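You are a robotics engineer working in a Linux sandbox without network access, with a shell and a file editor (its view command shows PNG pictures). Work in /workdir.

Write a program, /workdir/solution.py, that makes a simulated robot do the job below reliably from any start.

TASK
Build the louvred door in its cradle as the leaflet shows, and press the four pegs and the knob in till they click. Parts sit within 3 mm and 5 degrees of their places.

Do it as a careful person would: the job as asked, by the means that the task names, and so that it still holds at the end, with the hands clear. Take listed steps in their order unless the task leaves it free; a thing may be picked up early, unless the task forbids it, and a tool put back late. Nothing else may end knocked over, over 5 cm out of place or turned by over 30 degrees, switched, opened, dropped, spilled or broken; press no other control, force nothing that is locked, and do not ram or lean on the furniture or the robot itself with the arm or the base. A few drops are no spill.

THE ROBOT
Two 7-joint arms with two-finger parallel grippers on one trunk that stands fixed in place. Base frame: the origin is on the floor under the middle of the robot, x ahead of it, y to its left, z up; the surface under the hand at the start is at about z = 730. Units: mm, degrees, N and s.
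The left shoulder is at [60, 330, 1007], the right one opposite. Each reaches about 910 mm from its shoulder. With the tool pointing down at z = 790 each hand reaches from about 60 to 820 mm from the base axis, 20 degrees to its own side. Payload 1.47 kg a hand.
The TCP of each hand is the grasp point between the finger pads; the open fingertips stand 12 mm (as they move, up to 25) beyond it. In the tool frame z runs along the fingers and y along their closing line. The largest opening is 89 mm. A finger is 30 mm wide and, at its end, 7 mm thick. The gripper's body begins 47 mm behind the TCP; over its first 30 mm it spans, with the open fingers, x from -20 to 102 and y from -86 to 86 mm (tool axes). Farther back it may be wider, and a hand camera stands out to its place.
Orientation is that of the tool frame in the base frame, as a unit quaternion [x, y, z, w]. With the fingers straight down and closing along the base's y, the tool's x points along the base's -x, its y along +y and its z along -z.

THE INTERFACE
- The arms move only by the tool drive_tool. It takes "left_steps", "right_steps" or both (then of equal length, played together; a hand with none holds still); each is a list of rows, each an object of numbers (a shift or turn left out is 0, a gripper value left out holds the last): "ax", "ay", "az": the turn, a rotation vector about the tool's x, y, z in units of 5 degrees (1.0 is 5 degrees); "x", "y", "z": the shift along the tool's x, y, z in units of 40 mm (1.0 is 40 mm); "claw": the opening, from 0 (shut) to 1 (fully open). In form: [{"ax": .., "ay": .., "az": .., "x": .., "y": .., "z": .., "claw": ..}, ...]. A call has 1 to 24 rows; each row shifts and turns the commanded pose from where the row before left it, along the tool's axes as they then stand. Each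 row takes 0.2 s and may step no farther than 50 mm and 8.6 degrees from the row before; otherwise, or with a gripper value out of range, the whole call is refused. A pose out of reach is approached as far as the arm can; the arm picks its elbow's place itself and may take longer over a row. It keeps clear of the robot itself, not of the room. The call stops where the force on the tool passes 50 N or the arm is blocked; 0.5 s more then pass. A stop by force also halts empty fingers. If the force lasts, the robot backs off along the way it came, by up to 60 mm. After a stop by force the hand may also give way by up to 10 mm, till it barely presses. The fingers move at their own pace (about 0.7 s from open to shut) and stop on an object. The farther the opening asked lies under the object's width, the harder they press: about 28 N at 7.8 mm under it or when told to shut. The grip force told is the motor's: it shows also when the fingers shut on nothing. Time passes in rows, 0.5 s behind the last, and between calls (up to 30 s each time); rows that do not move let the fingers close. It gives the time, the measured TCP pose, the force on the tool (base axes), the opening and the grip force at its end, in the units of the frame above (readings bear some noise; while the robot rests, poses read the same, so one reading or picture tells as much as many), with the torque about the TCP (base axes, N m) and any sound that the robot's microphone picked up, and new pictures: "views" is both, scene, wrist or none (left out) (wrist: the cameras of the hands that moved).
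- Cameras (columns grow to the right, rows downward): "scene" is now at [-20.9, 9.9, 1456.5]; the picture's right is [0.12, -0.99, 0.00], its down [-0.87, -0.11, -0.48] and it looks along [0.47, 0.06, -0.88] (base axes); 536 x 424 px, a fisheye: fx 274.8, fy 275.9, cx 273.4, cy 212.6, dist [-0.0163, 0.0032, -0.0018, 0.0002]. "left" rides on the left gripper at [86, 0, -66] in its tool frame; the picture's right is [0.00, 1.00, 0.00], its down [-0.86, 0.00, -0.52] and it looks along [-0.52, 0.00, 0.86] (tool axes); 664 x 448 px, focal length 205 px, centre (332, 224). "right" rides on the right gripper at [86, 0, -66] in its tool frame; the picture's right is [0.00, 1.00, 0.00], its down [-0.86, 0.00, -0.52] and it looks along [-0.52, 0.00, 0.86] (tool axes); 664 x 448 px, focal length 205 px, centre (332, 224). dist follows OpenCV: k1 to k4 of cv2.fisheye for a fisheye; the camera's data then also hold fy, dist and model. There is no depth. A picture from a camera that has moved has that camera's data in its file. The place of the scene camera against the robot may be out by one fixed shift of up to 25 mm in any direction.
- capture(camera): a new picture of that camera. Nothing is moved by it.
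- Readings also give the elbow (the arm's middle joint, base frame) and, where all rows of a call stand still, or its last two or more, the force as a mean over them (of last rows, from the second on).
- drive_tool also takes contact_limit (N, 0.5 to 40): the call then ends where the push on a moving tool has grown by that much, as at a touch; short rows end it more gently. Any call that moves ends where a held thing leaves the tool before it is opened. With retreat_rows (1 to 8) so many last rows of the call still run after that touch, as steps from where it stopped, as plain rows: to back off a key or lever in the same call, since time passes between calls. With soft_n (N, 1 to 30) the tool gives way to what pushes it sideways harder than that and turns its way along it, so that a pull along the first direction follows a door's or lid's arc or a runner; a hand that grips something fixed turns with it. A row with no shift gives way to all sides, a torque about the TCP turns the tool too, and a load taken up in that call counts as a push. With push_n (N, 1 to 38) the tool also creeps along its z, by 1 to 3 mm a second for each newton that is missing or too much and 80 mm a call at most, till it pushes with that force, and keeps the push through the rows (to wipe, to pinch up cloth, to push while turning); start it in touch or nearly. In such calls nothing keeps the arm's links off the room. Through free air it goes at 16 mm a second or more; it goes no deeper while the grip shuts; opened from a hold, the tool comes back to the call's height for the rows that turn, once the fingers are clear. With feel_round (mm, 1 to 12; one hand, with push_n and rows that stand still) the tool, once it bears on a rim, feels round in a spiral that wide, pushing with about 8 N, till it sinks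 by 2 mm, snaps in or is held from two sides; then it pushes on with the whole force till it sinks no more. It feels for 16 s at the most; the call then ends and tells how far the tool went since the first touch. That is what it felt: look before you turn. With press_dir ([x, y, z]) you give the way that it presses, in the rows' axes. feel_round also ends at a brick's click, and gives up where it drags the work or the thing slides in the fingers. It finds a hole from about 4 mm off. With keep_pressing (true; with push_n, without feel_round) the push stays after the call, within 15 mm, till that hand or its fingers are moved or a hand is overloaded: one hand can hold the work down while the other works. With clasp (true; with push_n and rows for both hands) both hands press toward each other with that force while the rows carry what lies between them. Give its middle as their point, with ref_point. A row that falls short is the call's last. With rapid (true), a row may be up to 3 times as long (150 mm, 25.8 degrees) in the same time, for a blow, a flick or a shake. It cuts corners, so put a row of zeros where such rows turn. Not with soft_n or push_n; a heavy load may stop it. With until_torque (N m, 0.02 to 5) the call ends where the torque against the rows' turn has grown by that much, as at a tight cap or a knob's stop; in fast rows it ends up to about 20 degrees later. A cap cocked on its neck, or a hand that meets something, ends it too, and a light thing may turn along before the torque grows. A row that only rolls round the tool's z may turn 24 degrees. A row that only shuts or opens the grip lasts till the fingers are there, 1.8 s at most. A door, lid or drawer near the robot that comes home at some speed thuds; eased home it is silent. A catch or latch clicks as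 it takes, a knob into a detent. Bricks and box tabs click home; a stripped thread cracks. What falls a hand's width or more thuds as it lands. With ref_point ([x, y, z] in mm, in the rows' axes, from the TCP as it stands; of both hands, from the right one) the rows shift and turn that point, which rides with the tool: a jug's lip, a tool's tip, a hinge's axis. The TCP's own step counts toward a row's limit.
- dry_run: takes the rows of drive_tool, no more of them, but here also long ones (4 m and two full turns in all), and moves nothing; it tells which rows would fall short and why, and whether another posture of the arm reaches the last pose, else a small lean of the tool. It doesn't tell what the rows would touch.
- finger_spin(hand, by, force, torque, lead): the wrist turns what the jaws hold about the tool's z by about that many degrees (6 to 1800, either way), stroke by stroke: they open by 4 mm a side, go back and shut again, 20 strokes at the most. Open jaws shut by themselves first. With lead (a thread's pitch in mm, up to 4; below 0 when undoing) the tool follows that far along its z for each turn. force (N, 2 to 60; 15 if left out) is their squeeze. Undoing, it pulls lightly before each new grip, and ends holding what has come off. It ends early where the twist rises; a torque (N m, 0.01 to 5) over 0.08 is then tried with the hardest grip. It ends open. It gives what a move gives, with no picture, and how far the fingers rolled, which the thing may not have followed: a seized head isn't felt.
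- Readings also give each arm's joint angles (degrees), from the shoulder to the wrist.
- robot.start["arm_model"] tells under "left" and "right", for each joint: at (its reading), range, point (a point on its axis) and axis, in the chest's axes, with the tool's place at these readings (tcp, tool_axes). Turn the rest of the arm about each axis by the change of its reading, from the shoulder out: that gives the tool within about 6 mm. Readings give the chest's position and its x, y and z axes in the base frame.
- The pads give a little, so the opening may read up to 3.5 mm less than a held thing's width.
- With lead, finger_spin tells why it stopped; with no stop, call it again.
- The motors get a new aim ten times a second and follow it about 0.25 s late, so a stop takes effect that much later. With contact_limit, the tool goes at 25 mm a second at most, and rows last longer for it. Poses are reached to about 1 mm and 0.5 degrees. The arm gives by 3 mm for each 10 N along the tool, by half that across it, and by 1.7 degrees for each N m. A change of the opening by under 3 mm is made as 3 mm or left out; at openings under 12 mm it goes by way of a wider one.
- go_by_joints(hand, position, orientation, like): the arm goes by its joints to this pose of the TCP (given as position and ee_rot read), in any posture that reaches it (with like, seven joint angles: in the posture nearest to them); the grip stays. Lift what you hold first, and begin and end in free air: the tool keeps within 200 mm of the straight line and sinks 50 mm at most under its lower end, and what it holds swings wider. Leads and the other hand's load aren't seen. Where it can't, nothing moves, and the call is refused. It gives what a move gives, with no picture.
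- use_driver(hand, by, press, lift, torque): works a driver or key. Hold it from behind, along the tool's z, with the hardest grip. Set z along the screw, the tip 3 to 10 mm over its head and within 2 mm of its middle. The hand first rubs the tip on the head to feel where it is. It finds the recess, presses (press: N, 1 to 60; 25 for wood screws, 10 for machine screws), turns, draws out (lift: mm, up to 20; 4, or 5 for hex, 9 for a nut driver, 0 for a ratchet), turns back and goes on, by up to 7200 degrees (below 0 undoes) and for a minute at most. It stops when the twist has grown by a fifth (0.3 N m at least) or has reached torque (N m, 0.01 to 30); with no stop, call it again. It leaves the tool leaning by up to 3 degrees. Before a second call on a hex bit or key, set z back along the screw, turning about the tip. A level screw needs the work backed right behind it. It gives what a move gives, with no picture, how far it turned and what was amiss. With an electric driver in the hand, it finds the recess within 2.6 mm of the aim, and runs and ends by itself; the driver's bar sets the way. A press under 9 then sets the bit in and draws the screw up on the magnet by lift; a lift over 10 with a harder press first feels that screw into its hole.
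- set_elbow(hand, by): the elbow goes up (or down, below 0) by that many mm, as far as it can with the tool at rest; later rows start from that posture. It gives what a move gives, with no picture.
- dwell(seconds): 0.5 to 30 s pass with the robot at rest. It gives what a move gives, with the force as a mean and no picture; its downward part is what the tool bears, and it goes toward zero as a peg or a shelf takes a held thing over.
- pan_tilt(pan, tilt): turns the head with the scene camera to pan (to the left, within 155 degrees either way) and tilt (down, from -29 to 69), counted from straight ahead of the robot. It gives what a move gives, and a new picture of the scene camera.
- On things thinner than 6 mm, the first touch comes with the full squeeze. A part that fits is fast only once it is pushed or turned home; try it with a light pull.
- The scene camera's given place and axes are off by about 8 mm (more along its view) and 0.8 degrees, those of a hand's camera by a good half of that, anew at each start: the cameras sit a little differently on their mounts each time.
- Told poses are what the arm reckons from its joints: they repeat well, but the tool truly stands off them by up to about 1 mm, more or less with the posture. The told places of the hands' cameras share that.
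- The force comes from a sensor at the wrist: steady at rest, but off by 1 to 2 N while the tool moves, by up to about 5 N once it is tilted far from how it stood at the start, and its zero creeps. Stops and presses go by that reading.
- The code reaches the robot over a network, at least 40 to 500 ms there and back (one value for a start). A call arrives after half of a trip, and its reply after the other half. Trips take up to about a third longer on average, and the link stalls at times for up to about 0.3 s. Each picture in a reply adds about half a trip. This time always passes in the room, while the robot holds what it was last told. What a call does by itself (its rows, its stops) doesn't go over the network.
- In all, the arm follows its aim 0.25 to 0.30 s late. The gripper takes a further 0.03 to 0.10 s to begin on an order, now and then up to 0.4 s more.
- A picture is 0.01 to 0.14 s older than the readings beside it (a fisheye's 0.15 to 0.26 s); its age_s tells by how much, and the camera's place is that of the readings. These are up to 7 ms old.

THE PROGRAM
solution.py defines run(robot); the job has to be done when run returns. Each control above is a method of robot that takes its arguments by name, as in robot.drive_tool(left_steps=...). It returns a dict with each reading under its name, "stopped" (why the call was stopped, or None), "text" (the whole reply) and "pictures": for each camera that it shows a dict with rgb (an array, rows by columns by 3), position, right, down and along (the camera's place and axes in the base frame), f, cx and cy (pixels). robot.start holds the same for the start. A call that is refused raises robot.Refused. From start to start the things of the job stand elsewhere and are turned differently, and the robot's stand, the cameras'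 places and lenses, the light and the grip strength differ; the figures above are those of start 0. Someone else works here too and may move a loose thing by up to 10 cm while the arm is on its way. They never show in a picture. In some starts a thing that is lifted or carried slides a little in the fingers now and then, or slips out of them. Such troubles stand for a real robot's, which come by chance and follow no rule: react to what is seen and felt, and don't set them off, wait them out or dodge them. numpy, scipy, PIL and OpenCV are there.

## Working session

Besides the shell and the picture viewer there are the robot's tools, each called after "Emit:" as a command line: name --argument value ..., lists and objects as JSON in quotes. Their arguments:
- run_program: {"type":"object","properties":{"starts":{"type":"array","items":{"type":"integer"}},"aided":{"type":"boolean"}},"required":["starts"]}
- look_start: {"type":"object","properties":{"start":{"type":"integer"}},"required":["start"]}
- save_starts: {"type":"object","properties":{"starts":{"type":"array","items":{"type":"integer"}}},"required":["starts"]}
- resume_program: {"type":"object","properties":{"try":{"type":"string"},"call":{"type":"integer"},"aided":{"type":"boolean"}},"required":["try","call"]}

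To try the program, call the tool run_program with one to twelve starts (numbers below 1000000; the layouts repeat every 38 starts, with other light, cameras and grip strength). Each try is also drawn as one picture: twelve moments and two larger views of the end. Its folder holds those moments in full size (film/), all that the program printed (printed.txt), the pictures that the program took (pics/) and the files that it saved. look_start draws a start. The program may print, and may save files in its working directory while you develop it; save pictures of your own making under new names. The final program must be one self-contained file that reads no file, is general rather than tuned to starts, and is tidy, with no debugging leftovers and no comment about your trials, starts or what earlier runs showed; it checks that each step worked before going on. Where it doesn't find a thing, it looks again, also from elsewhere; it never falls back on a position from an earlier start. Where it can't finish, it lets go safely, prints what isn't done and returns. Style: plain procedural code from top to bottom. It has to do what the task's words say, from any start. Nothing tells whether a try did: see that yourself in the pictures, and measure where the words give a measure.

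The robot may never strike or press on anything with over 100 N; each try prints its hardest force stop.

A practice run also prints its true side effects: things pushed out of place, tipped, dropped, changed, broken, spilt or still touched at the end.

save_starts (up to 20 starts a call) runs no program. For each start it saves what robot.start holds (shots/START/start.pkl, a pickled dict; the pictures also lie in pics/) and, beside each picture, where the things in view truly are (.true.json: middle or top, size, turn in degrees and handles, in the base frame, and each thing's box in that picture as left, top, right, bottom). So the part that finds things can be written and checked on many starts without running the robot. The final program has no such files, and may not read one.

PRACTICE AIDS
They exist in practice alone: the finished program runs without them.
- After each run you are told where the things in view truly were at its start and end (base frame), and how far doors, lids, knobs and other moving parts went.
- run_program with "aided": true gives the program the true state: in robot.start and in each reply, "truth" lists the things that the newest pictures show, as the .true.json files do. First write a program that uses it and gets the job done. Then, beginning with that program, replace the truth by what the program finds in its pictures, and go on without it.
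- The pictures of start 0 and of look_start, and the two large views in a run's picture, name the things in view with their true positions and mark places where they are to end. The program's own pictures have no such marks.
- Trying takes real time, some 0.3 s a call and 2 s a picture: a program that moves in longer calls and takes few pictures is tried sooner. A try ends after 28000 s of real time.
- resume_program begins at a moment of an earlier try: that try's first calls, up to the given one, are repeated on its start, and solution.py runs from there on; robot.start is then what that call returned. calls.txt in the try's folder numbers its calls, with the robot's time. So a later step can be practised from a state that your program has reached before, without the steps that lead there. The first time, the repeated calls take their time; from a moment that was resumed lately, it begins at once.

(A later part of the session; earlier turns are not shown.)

```bash
cd /workdir && ls src dev && wc -l src/* && cat dev/x_drop.py && cat dev/q17.py
```

```text
dev:
acc.pkl
ba.py
base0.py
base1.py
build.py
c0.pkl
c1.pkl
c1.py
c15.pkl
c17.pkl
c18.pkl
c19.pkl
c2.py
c23.pkl
c3.py
c30.pkl
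c33.pkl
c35.pkl
c4.py
c5.py
c6.pkl
c6.py
c7.pkl
c7.py
dump.py
e1.py
e10.py
e11.py
e12.py
e13.py
e14.py
e15.py
e16.py
e2.py
e3.py
e4.py
e5.py
e6.py
e7.py
e8.py
e9.py
e9lib.py
ed.py
fake.py
g1.py
g2.py
g2.sh
g3.py
g4.py
g5.py
g6.py
g7.py
g8.py
g9.py
k1.py
keep.pkl
kin0.py
lib.py
lint.py
m1.py
m2.py
m3.py
m4.py
m5.py
m6.py
m7.py
p1.py
p2.py
p3.py
p4.py
p5.py
p6.py
pegcases.pkl
pegcases2.pkl
pegs11.pkl
pegs12.pkl
pegs13.pkl
pegs14.pkl
pegs15.pkl
pegs16.pkl
pegs17.pkl
pegs18.pkl
pegs19.pkl
pegs20.pkl
pegs21.pkl
pegs22.pkl
pegs23.pkl
pegs24.pkl
pegs25.pkl
pegs26.pkl
pegs27.pkl
pegs28.pkl
pegs29.pkl
pegs30.pkl
pegs31.pkl
pegs32.pkl
pegs33.pkl
pegs34.pkl
pegs35.pkl
pegs36.pkl
pegs37.pkl
q1.py
q10.py
q11.py
q12.py
q13.py
q14.py
q15.py
q16.py
q17.py
q18.py
q2.py
q3.py
q4.py
q5.py
q6.py
q7.py
q8.py
q9.py
r.py
s1.py
sheet.py
sheet2.py
slatlooks.pkl
slides.py
st1.py
t1.py
t10.py
t2.py
t3.py
t4.py
t5.py
t6.py
t7.py
t8.py
t9.py
tail.py
up.py
v1.py
v2.py
v3.py
v4.py
v5.py
v6.py
v7.py
vis0.py
w0.pkl
w1.pkl
w15.pkl
w17.pkl
w18.pkl
w19.pkl
w23.pkl
w30.pkl
w33.pkl
w35.pkl
w6.pkl
w7.pkl
x1.py
x2.py
x3.py
x_body.py
x_drop.py
x_pic.pkl
x_tcp.pkl
x_touch.py
xc.pkl
xr.pkl

src:
10_head.py
20_models.py
30_vision.py
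40_find.py
50_plan.py
60_move.py
70_job.py
   88 src/10_head.py
  232 src/20_models.py
  188 src/30_vision.py
  386 src/40_find.py
  374 src/50_plan.py
  215 src/60_move.py
  505 src/70_job.py
 1988 total
# drops parts on purpose on their way, and goes on past steps that fail
DROPS = {3 + 2: 1, 3 + 6: 1, 14: 1}; _rng = np.random.default_rng()
@_wrap
def _do_step(inner, kind, seat, owner):
    D['step'] = [i for i, s in enumerate(STEPS) if s[1] is seat][0]; inner(kind, seat, owner)
@_wrap
def _travel(inner, hand, posture):
    if held() and DROPS.get(D.get('step')):
        DROPS[D['step']] = 0; route = [reading(hand, 'joint angles')] + list(find_path(hand, posture, []))
        P = forward(hand, np.array(route))[0][:, :3, 3]; s = np.r_[0, np.cumsum(norm(np.diff(P, axis=0)))]; at = _rng.uniform(0.1, 0.95) * s[-1]
        q = np.array([np.interp(at, s, col) for col in np.array(route).T]); inner(hand, q)
        part = held()[0]; note('DROP' + fmt(part['pose'][:3, 3])); set_opening(hand, letting_go(part['width'])); set_opening(hand, 0)
    inner(hand, posture)
@_wrap
def _work(inner, steps, prepare):
    troubles = 0
    while steps:
        try:
            if prepare: prepare()
            do_step(*steps[0]); steps, troubles, prepare = steps[1:], 0, None
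        except (Trouble, STATE['robot'].Refused) as trouble:
            print(f'{steps[0][0]}: {trouble}'); troubles, prepare = troubles + 1, recover
            if troubles > 3 or troubles > 1 and str(trouble).startswith('no '):
                print('SKIPPED'); troubles = 0
                if steps[0][0] not in ('slat', 'peg'): break
                steps = steps[1:]
    inner([], None)
# pinch plans for all five places
exec(open("dev/q6.py").read().split("\nif __name__")[0])
class Stop(Exception): pass
inner=easiest_way
def easiest_way(legs,costs):
    r=inner(legs,costs); out.append(f"{r[0]:.0f}{r[1] and r[1][0]}t{r[1] and tl(legs[r[3],1])}"); raise Stop
for s in map(int,sys.argv[1:]):
    peg_world(s); out=[]; THINGS[:]=without(*loose('peg'))
    for kind,seat,_ in STEPS[13:]:
        p=dict(kind=kind,seat=seat,pose=np.eye(4)); THINGS.append(p)
        try: press_home(p)
        except Stop: pass
    print(s,*out,flush=True)
```

```bash
cd /workdir && cat src/70_job*
```

```text
# ---------------------------------------------------------------- picking and placing

# For each round of putting a part in: how unlikely it is taken to have slid or swung in the fingers,
# and where to try aside of where the berth is seen, across the pads and along them.
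DOUBTS = ((0.15, 0.4), (0.15, 0.15), (0.45, 0.45), (0.15, 0.15))
TAPS = (((0, 0), (0, 0), (0, 1.7), (0, -1.7)), ((0, 0), (1.1, 0), (-1.1, 0), (0, 3.2), (0, -3.2)),
        ((0, 0), (1.1, -1.7), (-1.1, 1.7), (1.1, 1.7), (-1.1, -1.7)), ((0, 0), (0, 4.8), (0, -4.8), (2, 0), (-2, 0)))


def check_part(hand, part):
    """Looks at a part from close by and corrects its pose. Tells by how much."""
    views, before = [look(hand)], part['pose']
    blocks = [freedom([the(kind)], (3, 3, 0.7), (0.05, 0.05, 1)) for kind in FIXTURES[1:]]
    fit(views, [freedom([part], (3, 3, 0.7), 2)] + blocks, (5, 4, 2, 1.5))
    if part['kind'] == 'peg' or merit(views, part) < 0.33:
        search_near(views, part)
    if SHAPES[part['kind']]['round']:
        settle(views, part)
    if merit(views, part) < 0.25:
        raise Trouble(f"the {part['kind']} is not where it was")
    return apart(part['kind'], part['pose'], before)


def lift(part, unloaded):
    """Draws a gripped part up. One that jams in its block and takes that along is put back. Tells whether it came free."""
    hand, start = part['hand'], tool_pose(part['hand'])
    for height in (12, 26, LIFT):
        glide_freely(hand, shift(height * Z) @ start, 7)
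        if unloaded - reading(hand, 'force')[2] > 1.8 + weight(part['kind']):
            glide(hand, start, 4, 8)
            let_go(part)
            part['pose'] = part['origin']
            return False
    return True


def pick(plan):
    """Takes a part as planned. Tells whether it did: one that lies a little differently needs a new plan."""
    hand, part = plan['hand'], plan['part']
    part['pose'] = plan['pose']
    travel(hand, plan['posture'])
    set_opening(hand, plan['opening'])
    if check_part(hand, part) > 6:
        return False
    goal = part['pose'] @ plan['tool']
    glide_freely(hand, backed(goal, 22))
    glide_freely(hand, backed(goal, 12), 5, 6)
    unloaded = reading(hand, 'force')[2]
    near_bench = clearance(hand_solids(shift(-2.5 * Z)[None] @ goal, plan['opening']), hard_solids(part))[0, :2].min() < 0
    if glide(hand, shift(-2.5 * near_bench * Z) @ goal, 3, 4) > 7:
        raise Trouble('the fingers were held up')
    set_opening(hand, 0)
    width = reading(hand, 'grip_width')
    if part['kind'] == 'peg' and abs(width + plan['width'] - 20) < 1.2:    # it lies the other way round
        part['pose'] = part['pose'] @ spin(180 * X)
        set_opening(hand, plan['opening'])
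        withdraw(hand)
        return False
    if not plan['width'] - 4 < width < plan['width'] + 2:
        raise Trouble(f"the {part['kind']} was missed")
    slack = inverse(tool_pose(hand)) @ goal
    grip = frame(turn(turn_of(slack[:3, :3]) * Y), slack[:3, 3] * (1, 0, 1)) @ inverse(plan['tool'])
    part.update(hand=hand, grip=grip, gripped=grip, taken=goal, pads=plan['pads'], width=plan['width'], origin=part['pose'])
    return lift(part, unloaded)


def check_grip(part, views, doubts=DOUBTS[0]):
    """Works out how the held part sits in the fingers: it may have slid down in them, or swung about the pads."""
    kind, tool, pads = part['kind'], views[-1]['tool'], shift(part['pads'])
    views = [dict(view, tool=np.eye(4), edges=edge_map(view)) for view in views]
    downs = [np.degrees(np.arctan2(-T[2, 0], -T[2, 2])) for T in (part['taken'], tool)]
    down, slide, swing = np.array(list(itertools.product(downs, range(0, 33, 2), np.arange(-30, 30.1, 0.75)))).T
    hidden = norm(np.cross(turn(down[:, None] * Y) @ Z, unit(part['pads'] - CAMERA[:3, 3]))) < (0.5 if SHAPES[kind]['round'] else 0.2)
    down, slide, swing = (values[~hidden | (slide == 0)] for values in (down, slide, swing))
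    moves = frame(turn(swing[:, None] * Y), slide[:, None] * (turn(down[:, None] * Y) @ Z))
    grips = pads @ moves @ inverse(pads) @ part['gripped']
    between = solids(shift(fingertip(part['width']) * Z), np.array([centred(24, 1, -34, -4)]))
    out = clearance(solids(grips, SHAPES[kind]['boxes']), between).min(1) > 0
    doubt = np.where(swing == 0, doubts[0] * (slide > 0), doubts[1] * (1 + 2 * SHAPES[kind]['round']))
    doubt += out * (doubt > 0) + 0.02 * np.sqrt(abs(swing))
    chosen = [doubt.argmin(), apart(kind, grips, part['grip']).argmin()]
    for k in np.argsort(doubt / 2 - pose_scores(views, kind, grips, 200, False))[:200]:
        if len(chosen) < 8 and apart(kind, grips[chosen], grips[k]).min() > 3:
            chosen.append(k)
    tried, usual = [], agreement(views, dict(kind=kind, pose=part['gripped']))[1] / len(views) + 20
    for k in set(chosen):
        guess = dict(kind=kind, pose=grips[k])
        fit(views, [freedom([guess], (0.8, 0.2, 0.6), (0.3, 0.5, 0.4), pads)], (2.5, 1.5) if kind == 'slat' else (5, 4, 2, 1.5))
        hits, total = agreement(views, guess)
        tried.append(((hits - 0.35 * total) / usual - doubt[k], guess['pose']))
    part['grip'] = max(tried, key=lambda pair: pair[0])[1]
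    part['pose'] = tool @ part['grip']


def check_owner(view, owner):
    """Looks where the block or the door stands that a part is to go into."""
    level_door()
    things = [owner] if 'block' in owner['kind'] else [owner, the('cradle')]
    fit([view], [freedom([owner], 2, 0.3)] if 'block' in owner['kind'] else door_freedoms())
    if max(support([view], thing) for thing in things) < 0.25:
        raise Trouble(f"the {things[-1]['kind']} is not where it was")


def plan_placing(part, berths):
    """For a held part: a berth, with the way round that the part goes in, and the posture at a gate in front of it."""
    hand, kind = part['hand'], part['kind']
    grasp = dict(tool=inverse(part['grip'])[None], width=np.array([part['width']]), contact=np.zeros((1, 3)), narrow=np.zeros(1))
    legs, costs = (values[0] for values in place_options(part, grasp, berths))
    options = np.argsort(costs + stretch(hand, legs))[:48]
    total = costs[options] + postures(hand, legs[options])[1]
    options = options[np.argsort(total)[:min(6, np.isfinite(total).sum())]]
    if not len(options):
        return None
    chosen = [berths[k * len(berths) // len(costs)] for k in options]
    compass = turn(np.arange(0, 360, 22.5)[:, None] * Z) @ X
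    ways = 45 * np.array([np.r_[compass, unit(compass + Z), [mouth_pose(berth, kind)[1]]] for berth in chosen])
    path = shift(np.linspace(0, ways, 6, axis=2)) @ legs[options, 0][:, None, None]
    movers = solids(path, gripper_boxes(part['width'])), solids(path @ part['grip'], SHAPES[kind]['boxes'])
    gap = clearance(joined(movers), joined([hard_solids(), clutter_solids()])).min(-1)
    cost = costs[options, None] + np.exp(-gap / 3).sum(-1) + 4 * np.exp(-gap[..., -1] / 8) + ways[..., 0] / 200 + stretch(hand, path)
    i, j = np.unravel_index(np.argsort(cost, axis=None)[:50], cost.shape)
    q, effort = postures(hand, np.concatenate([path[i, j, -1:], legs[options[i]]], 1))
    k = (cost[i, j] + effort).argmin()
    if np.isfinite(cost[i, j][k] + effort[k]):
        mouth, way = mouth_pose(chosen[i[k]], kind)
        return dict(chosen[i[k]], turned=inverse(shift(STAND_OFF * way) @ mouth) @ legs[options[i[k]], 0] @ part['grip']), q[k]


def aim(part, berth, aside=(0, 0)):
    """The tool pose that puts the held part at a berth's mouth, and the direction out of the berth."""
    mouth, way = mouth_pose(berth, part['kind'])
    goal = mouth @ berth['turned'] @ inverse(part['grip'])
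    along_pads = unit(np.cross(way, goal[:3, 1] + 0.01 * goal[:3, 0]))
    return shift(aside[0] * np.cross(along_pads, way) + aside[1] * along_pads) @ goal, way


def misses(part, berth, aside=(0, 0)):
    """For two corners of the held part's leading end, the way from there to their places at the berth's mouth."""
    low, high = min(SHAPES[part['kind']]['boxes'], key=lambda box: box[0, 2])
    corners = apply(part['grip'] @ inverse(berth['turned']), np.array([low, [*high[:2], low[2]]]))
    return apply(aim(part, berth, aside)[0], corners) - apply(tool_pose(part['hand']), corners)


def depth_in(part, berth):
    return misses(part, berth).mean(0) @ aim(part, berth)[1]


def advance(part, berth, depth, step, limit):
    """Moves the held part along a berth's axis to this depth, or till it is pushed back."""
    way = (depth_in(part, berth) - depth) * aim(part, berth)[1]
    glide(part['hand'], shift(way) @ tool_pose(part['hand']), step, limit)


def come_in(part, berth, doubts):
    """Brings the held part from its gate to the berth, and looks at both on the way."""
    hand, views = part['hand'], []
    for share in (0.5, 1, 1):
        views.append(look(hand))
        check_grip(part, views, doubts)
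        check_owner(views[-1], berth['owner'])
        goal, way = aim(part, berth)
        goal = shift(STAND_OFF * way) @ goal
        if len(views) < 3:
            glide_freely(hand, shift((1 - share) * np.cross(np.cross(way, reading(hand, 'position') - goal[:3, 3]), way)) @ goal, 5, 6)


def line_up(part, berth, aside):
    """Brings the held part in line just short of the berth. The arm does not heed very small steps, so it nods."""
    hand, (goal, way) = part['hand'], aim(part, berth, aside)
    for count, height in enumerate((7, 4, 7, 4, 7, 4)):
        error = np.cross(np.cross(way, misses(part, berth, aside)), way)
        if count and norm(error).max() < 0.45 + 0.04 * count:
            break
        lag = (0.35 * bool(count)) * -error.mean(0)
        askew = not count or norm(error - error.mean(0)).max() > 0.3
        level = shift(misses(part, berth, aside).mean(0)) @ tool_pose(hand)
        if glide(hand, shift(height * way + lag) @ (goal if askew else level), 5, 5) > 3:
            break


def feel_slide(part, berth):
    """Sets the held part down beside its berth, to feel how far it has slid in the fingers."""
    goal, way = aim(part, berth)
    glide(part['hand'], shift(STAND_OFF * way - 5 * berth['owner']['pose'][:3, 0]) @ goal)
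    advance(part, berth, 30, 3, 4)
    axis = way @ tool_pose(part['hand'])[:3, :3]
    part['grip'] = shift(depth_in(part, berth) * axis) @ part['grip']
    part['gripped'] = shift((part['grip'] - part['gripped'])[:3, 3] @ axis * axis) @ part['gripped']
    advance(part, berth, -STAND_OFF, 10, None)


def tap(part, berth, aside):
    """Tries to push the held part into its berth, this far aside of where it is seen. Tells how far it stopped short."""
    hand, force, push = part['hand'], FITS[part['kind']][2], berth['push']
    line_up(part, berth, aside)
    advance(part, berth, push + 2, 2, force)
    if 'stile' in part['kind'] and depth_in(part, berth) < push - 1.5:
        inward = -aim(part, berth)[1] @ tool_pose(hand)[:3, :3]
        command('drive_tool', **{hand + '_steps': [{}] * 3}, push_n=10, feel_round=3, press_dir=inward.tolist())
        return push - 1 - depth_in(part, berth)
    before = 1.5
    while before + 0.6 < depth_in(part, berth) < push - 1:
        before = depth_in(part, berth)
        advance(part, berth, push + 2, 2, force * (1.7 if before > 5 else 1.2))
    return push - depth_in(part, berth)


def insert(part, berth):
    """Lines the held part up by eye and feels it into its berth. After some misses it starts again from the gate."""
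    hand, kind = part['hand'], part['kind']
    gate = tool_pose(hand)
    for number, taps in enumerate(TAPS):
        come_in(part, berth, DOUBTS[number])
        if kind == 'slat' and (number or norm((part['grip'] - part['gripped'])[:3, 3]) > 2.5):
            feel_slide(part, berth)
        for aside in taps[:1] if 'stile' in kind else taps:
            if tap(part, berth, aside) < (4.5 if number and kind == 'peg' else 1.5):
                return
            if depth_in(part, berth) < -3:
                break
            advance(part, berth, -7, 10, None)
        advance(part, berth, -STAND_OFF, 10, None)
        glide_freely(hand, gate, 5, 6)
    raise Trouble(f'the {kind} would not go in')


def let_go(part):
    hand = part['hand']
    del part['grip']
    set_opening(hand, letting_go(part['width']))
    withdraw(hand)


def place(part, berths):
    """Puts the held part into one of the berths. Tells which, or None if the way it is held suits none."""
    plan = plan_placing(part, berths)
    if plan:
        berth, posture = plan
        travel(part['hand'], posture)
        insert(part, berth)
        let_go(part)
        return berth


def resting_places(kind):
    """The free berths in and on the blocks from which a part can be taken again with a better grip."""
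    if kind not in STORES:
        return []
    block, slots = the(STORES[kind][0]), STORES[kind][1] * (kind != 'peg')
    berths = [dict(owner=block, pose=pose, way=Z, depth=FITS[kind][0], push=FITS[kind][1]) for pose in slots]
    berths += [dict(owner=block, pose=pose, way=Z, depth=2, push=0) for pose in LAID_DOWN.get(kind, [])]
    others = solids_of([t for t in without(*held()) if t['kind'] in COUNTS])
    return [berth for berth in berths if clearance(solids(block['pose'] @ berth['pose'], SHAPES[kind]['boxes']), others).min() > 8]


def put_down(part):
    """Frees the hand of a part: into its block if that can be done, else where it was taken."""
    berth = place(part, resting_places(part['kind'])) if resting_places(part['kind']) else None
    if berth:
        part.update(pose=berth['owner']['pose'] @ berth['pose'], stored=True)
        return
    goal = part['origin'] @ inverse(part['grip'])
    travel_to_any(part['hand'], (shift(LIFT * Z) @ goal)[None])
    glide(part['hand'], shift(-2 * Z) @ goal, 4, 5)
    let_go(part)


# ---------------------------------------------------------------- the door

PINNED = turn(-90 * Y)
# The leaflet's steps: the part, its pose in the cradle's frame and the part that takes it.
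STEPS = ([('hinge stile', shift((0, 0, 67)), 'cradle')]
         + [('rail', shift((0, y, 144)), 'hinge stile') for y in RAIL_Y[::-1]]
         + [('slat', frame(turn(SLANT * Z), (0, y, 138.3)), 'hinge stile') for y in SLAT_Y[::-1]]
         + [('knob stile', shift((0, 0, 221)), 'hinge stile')]
         + [('peg', frame(PINNED, (-13, y, z)), stile) for z, stile in ((216, 'knob stile'), (72, 'hinge stile')) for y in RAIL_Y]
         + [('knob', frame(PINNED, (-20.5, 0, 221 + KNOB_Z)), 'knob stile')])


def door_berth(kind, seat, owner):
    owner = the(owner)
    pose = inverse(owner.get('seat', np.eye(4))) @ seat
    return dict(owner=owner, pose=pose, way=pose[:3, 2], depth=FITS[kind][0], push=FITS[kind][1])


def look_at_door(hand):
    views = [look(hand)]
    level_door()
    fit(views, door_freedoms())
    return views


def seen_in_seat(views, part):
    """How well the pictures show a part in or a little above its seat."""
    values = []
    for proud in (0, 5, 10):
        part['pose'] = the('cradle')['pose'] @ part['seat'] @ shift(proud * Z)
        fit(views, [freedom([part], (0.5, 0.5, 3), 1, part['pose'])], (2, 1.5))
        values.append(merit(views, part))
    return max(values)


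def check_seat(part):
    """Looks whether a part that was let go is in its seat, if in doubt from elsewhere too."""
    if seen_in_seat(look_at_door(STATE['working']), part) < 0.35:
        lookouts = apply(shift(part['pose'][:3, 3]), np.array([[-110, -40, 0], [-110, 40, 0]]))
        if seen_in_seat(look_closely(lookouts, TABLE + 290), part) < 0.3:
            del part['seat']
            raise Trouble(f"the {part['kind']} is not in its seat")


def press_home(part):
    """Pinches a peg or the knob against the back of the door till it clicks, since a push would move the cradle."""
    head = part['seat'] @ shift(SHAPES[part['kind']]['boxes'][..., 2].max() * Z)
    span = (32 if part['kind'] == 'peg' else 14) - head[0, 3]
    pads = [spin(yaw * Z) @ spin(side * X) @ shift((aside, 0, lead - fingertip(span + 5)))
            for side in (-90, 90) for yaw in range(0, 360, 5) for aside in (-10, -5, 0, 5, 10) for lead in (8, 12, 16)]
    in_door = head @ shift(-span / 2 * Z) @ np.array(pads)
    level_door()
    closed, proud = the('cradle')['pose'] @ in_door, min(4, (89 - span) / 2 - 5) * (the('cradle')['pose'] @ head)[:3, 2]
    tools = shift(proud) @ closed
    cost = risk([(backed(tools, back), 89) for back in (0, 20, HOVER)] + [(closed, span + 7)], hard_solids(part))
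    cost += (inverse(np.array(pads))[:, 0, 3] / 10) ** 2
    _, hand, posture, k = easiest_way(np.stack([backed(tools, HOVER), tools], 1), cost)
    if not hand:
        raise Trouble(f"no way to press the {part['kind']}")
    set_opening(hand, 89)
    travel(hand, posture)
    look_at_door(hand)
    goal = the('cradle')['pose'] @ in_door[k]
    glide_freely(hand, backed(shift(proud) @ goal, 25))
    glide_freely(hand, shift(proud) @ goal, 4, 4.5)
    glide(hand, goal)
    for _ in range(5):
        clicked = 'snap' in set_opening(hand, 0)['text']
        width = reading(hand, 'grip_width')
        set_opening(hand, width + 10)
        if clicked or width < span + 0.7:
            break
    set_opening(hand, 89)
    withdraw(hand)
    if width < span - (3 if clicked else 1.2):
        del part['seat']
        raise Trouble(f"the {part['kind']} is not in its hole")
    if not clicked and width > span + 0.7:
        raise Trouble(f"the {part['kind']} did not click")


def best_plan(parts, berths):
    """A plan for the first of these parts that allows an easy one, or else the best there is."""
    plans = []
    for part in parts:
        plans += filter(None, [plan_transfer(part, berths)])
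        if plans and plans[-1]['cost'] < EASY:
            break
    return min(plans, key=lambda plan: plan['cost'], default=None)


def plan_part(parts, berths):
    """A plan that brings one of these parts to a berth, or first into its block if that is much easier."""
    kind, direct = parts[0]['kind'], best_plan(parts, berths)
    if direct and direct['cost'] < (TIGHT if kind == 'peg' else EASY) or not resting_places(kind):
        return direct
    staged = best_plan([t for t in parts if not (direct and 'stored' in t)], resting_places(kind))
    return dict(staged, staged=True) if staged and (not direct or staged['cost'] + 5 < direct['cost']) else direct


def displace(things, move):
    for thing in things:
        thing['pose'] = shift(move) @ thing['pose']


def shoves_for(part):
    """The small moves that may free a part: a block away from it, once at most along each side, or the part itself."""
    for block in map(the, FIXTURES[1:]):
        gap = clearance(solids_of([part]), solids_of([block]), 100).min()
        for axis, side in itertools.product((0, 1), (-26, 26)):
            move = side * block['pose'][:3, axis]
            then = clearance(solids_of([part]), solids(shift(move) @ block['pose'], SHAPES[block['kind']]['boxes']), 100).min()
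            if -6 < gap < 40 and then > gap + 15 and not any(abs(unit(move) @ way) > 0.7 for way in block.get('shoved', [])):
                yield block, move, gap / 8
    if lies_flat(part):
        along = unit(part['pose'][:3, 2] * (1, 1, 0))
        moves = [a * along + b * np.cross(Z, along) for a in (0, -45, 45, -100, 100) for b in (-14, 14, -35, 35, 0) if a or b]
    else:
        moves = turn(np.arange(-90, 91, 45)[:, None] * Z) @ (22 * X)
    for move in sorted(moves, key=norm):
        yield part, move, 7 + norm(move) / 22


def plan_room(parts, berths, limit):
    """The shove after which one of these parts would be easiest to take, if that costs less than the limit."""
    best = None
    for part in parts:
        for thing, move, doubt in shoves_for(part):
            moved = riders(thing)
            track = solids(shift(np.linspace(0 * move, move, 6)) @ thing['pose'], SHAPES[thing['kind']]['boxes'])
            gaps_on_way = clearance(track, joined([solids_of(without(*moved)), clutter_solids()])).min(1)
            if doubt + 8 > limit or gaps_on_way.min() < min(3, gaps_on_way[0] - 0.5):
                continue
            effort, *how = plan_shove(thing, move)
            if effort < RASH and doubt + effort / 2 + 7 < limit:
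                displace(moved, move)
                plan = plan_part([part], berths)
                displace(moved, -move)
                cost = doubt + effort / 2 + min(plan['cost'] if plan else np.inf, RASH)
                if cost < limit:
                    best, limit = (thing, move, *how), cost
    return best


def shove(thing, move, hand, posture, start):
    set_opening(hand, 0)
    travel(hand, posture)
    glide_freely(hand, backed(start, 25))
    glide_freely(hand, start, 4, 5)
    if lies_flat(thing):
        glide(hand, shift(-10 * Z) @ start, 2, 3)
        glide(hand, shift(move) @ tool_pose(hand), 3, push_n=7)
    else:
        glide(hand, shift(move + 4 * unit(move)) @ start, 2.5, 12)
    displace(riders(thing), (reading(hand, 'position') - start[:3, 3] - 4 * unit(move)) * (1, 1, 0))
    thing['shoved'] = thing.get('shoved', []) + [unit(move)]
    withdraw(hand, -3 * unit(move))


def build_in(kind, seat, owner):
    """Brings a loose part of this kind into a seat. One that lies badly is first given room, or put into its block."""
    for _ in range(8):
        level_door()
        parts = sorted(loose(kind), key=lambda t: t['pose'][:3, 3] @ (0.2, -1, -3))
        if not parts:
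            raise Trouble(f'no {kind} was found')
        berths = [door_berth(kind, seat, owner)]
        plan = plan_part(parts, berths)
        cost = plan['cost'] if plan else np.inf
        room = cost > TIGHT and kind in STORES and plan_room(parts, berths, cost if cost < RASH else np.inf)
        if room:
            shove(*room)
            survey_closely(kind) if SHAPES[kind]['round'] else survey()
            continue
        if cost > RASH:
            raise Trouble(f'no way to grip a {kind}')
        if not pick(plan):
            continue
        part = plan['part']
        if kind != 'slat':
            check_grip(part, [look(plan['hand'])])
        if 'staged' not in plan and place(part, berths):
            part['seat'] = seat
            return
        put_down(part)
    raise Trouble(f'no {kind} could be brought to its seat')


def recover():
    """Frees the hands and finds everything anew."""
    for part in held():
        put_down(part)
    if STATE['working']:
        hand = STATE['working']
        set_opening(hand, max(12.2, reading(hand, 'grip_width') + 6))
        glide(hand, backed(tool_pose(hand), 40), 5, 8)
    survey()


def do_step(kind, seat, owner):
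    if not any(t['seat'] is seat for t in built()):
        if seat is STEPS[-5][1]:
            survey()
        if SHAPES[kind]['round'] and (not loose(kind) or kind == 'peg' and not STATE['looked closely']):
            survey_closely(kind)
        build_in(kind, seat, owner)
    for part in built():
        if 'home' not in part:
            (press_home if SHAPES[kind]['round'] else check_seat)(part)
            part['home'] = True


def work(steps, prepare):
    troubles = 0
    while steps and troubles < 5:
        try:
            if prepare:
                prepare()
            do_step(*steps[0])
            steps, troubles, prepare = steps[1:], 0, None
        except (Trouble, STATE['robot'].Refused) as trouble:
            print(f'{steps[0][0]}: {trouble}')
            troubles, prepare = troubles + 1, recover
    if steps:
        print('Not done:', ', '.join(kind for kind, _, _ in steps))
    with suppress(Trouble):
        for part in held():
            put_down(part)
        park()


def run(robot):
    STATE.update(robot=robot, readings=robot.start, working='right')
    MOUNT.update({hand: CAMERA for hand in HANDS})
    load_arms(robot.start)
    work(STEPS, survey)
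```

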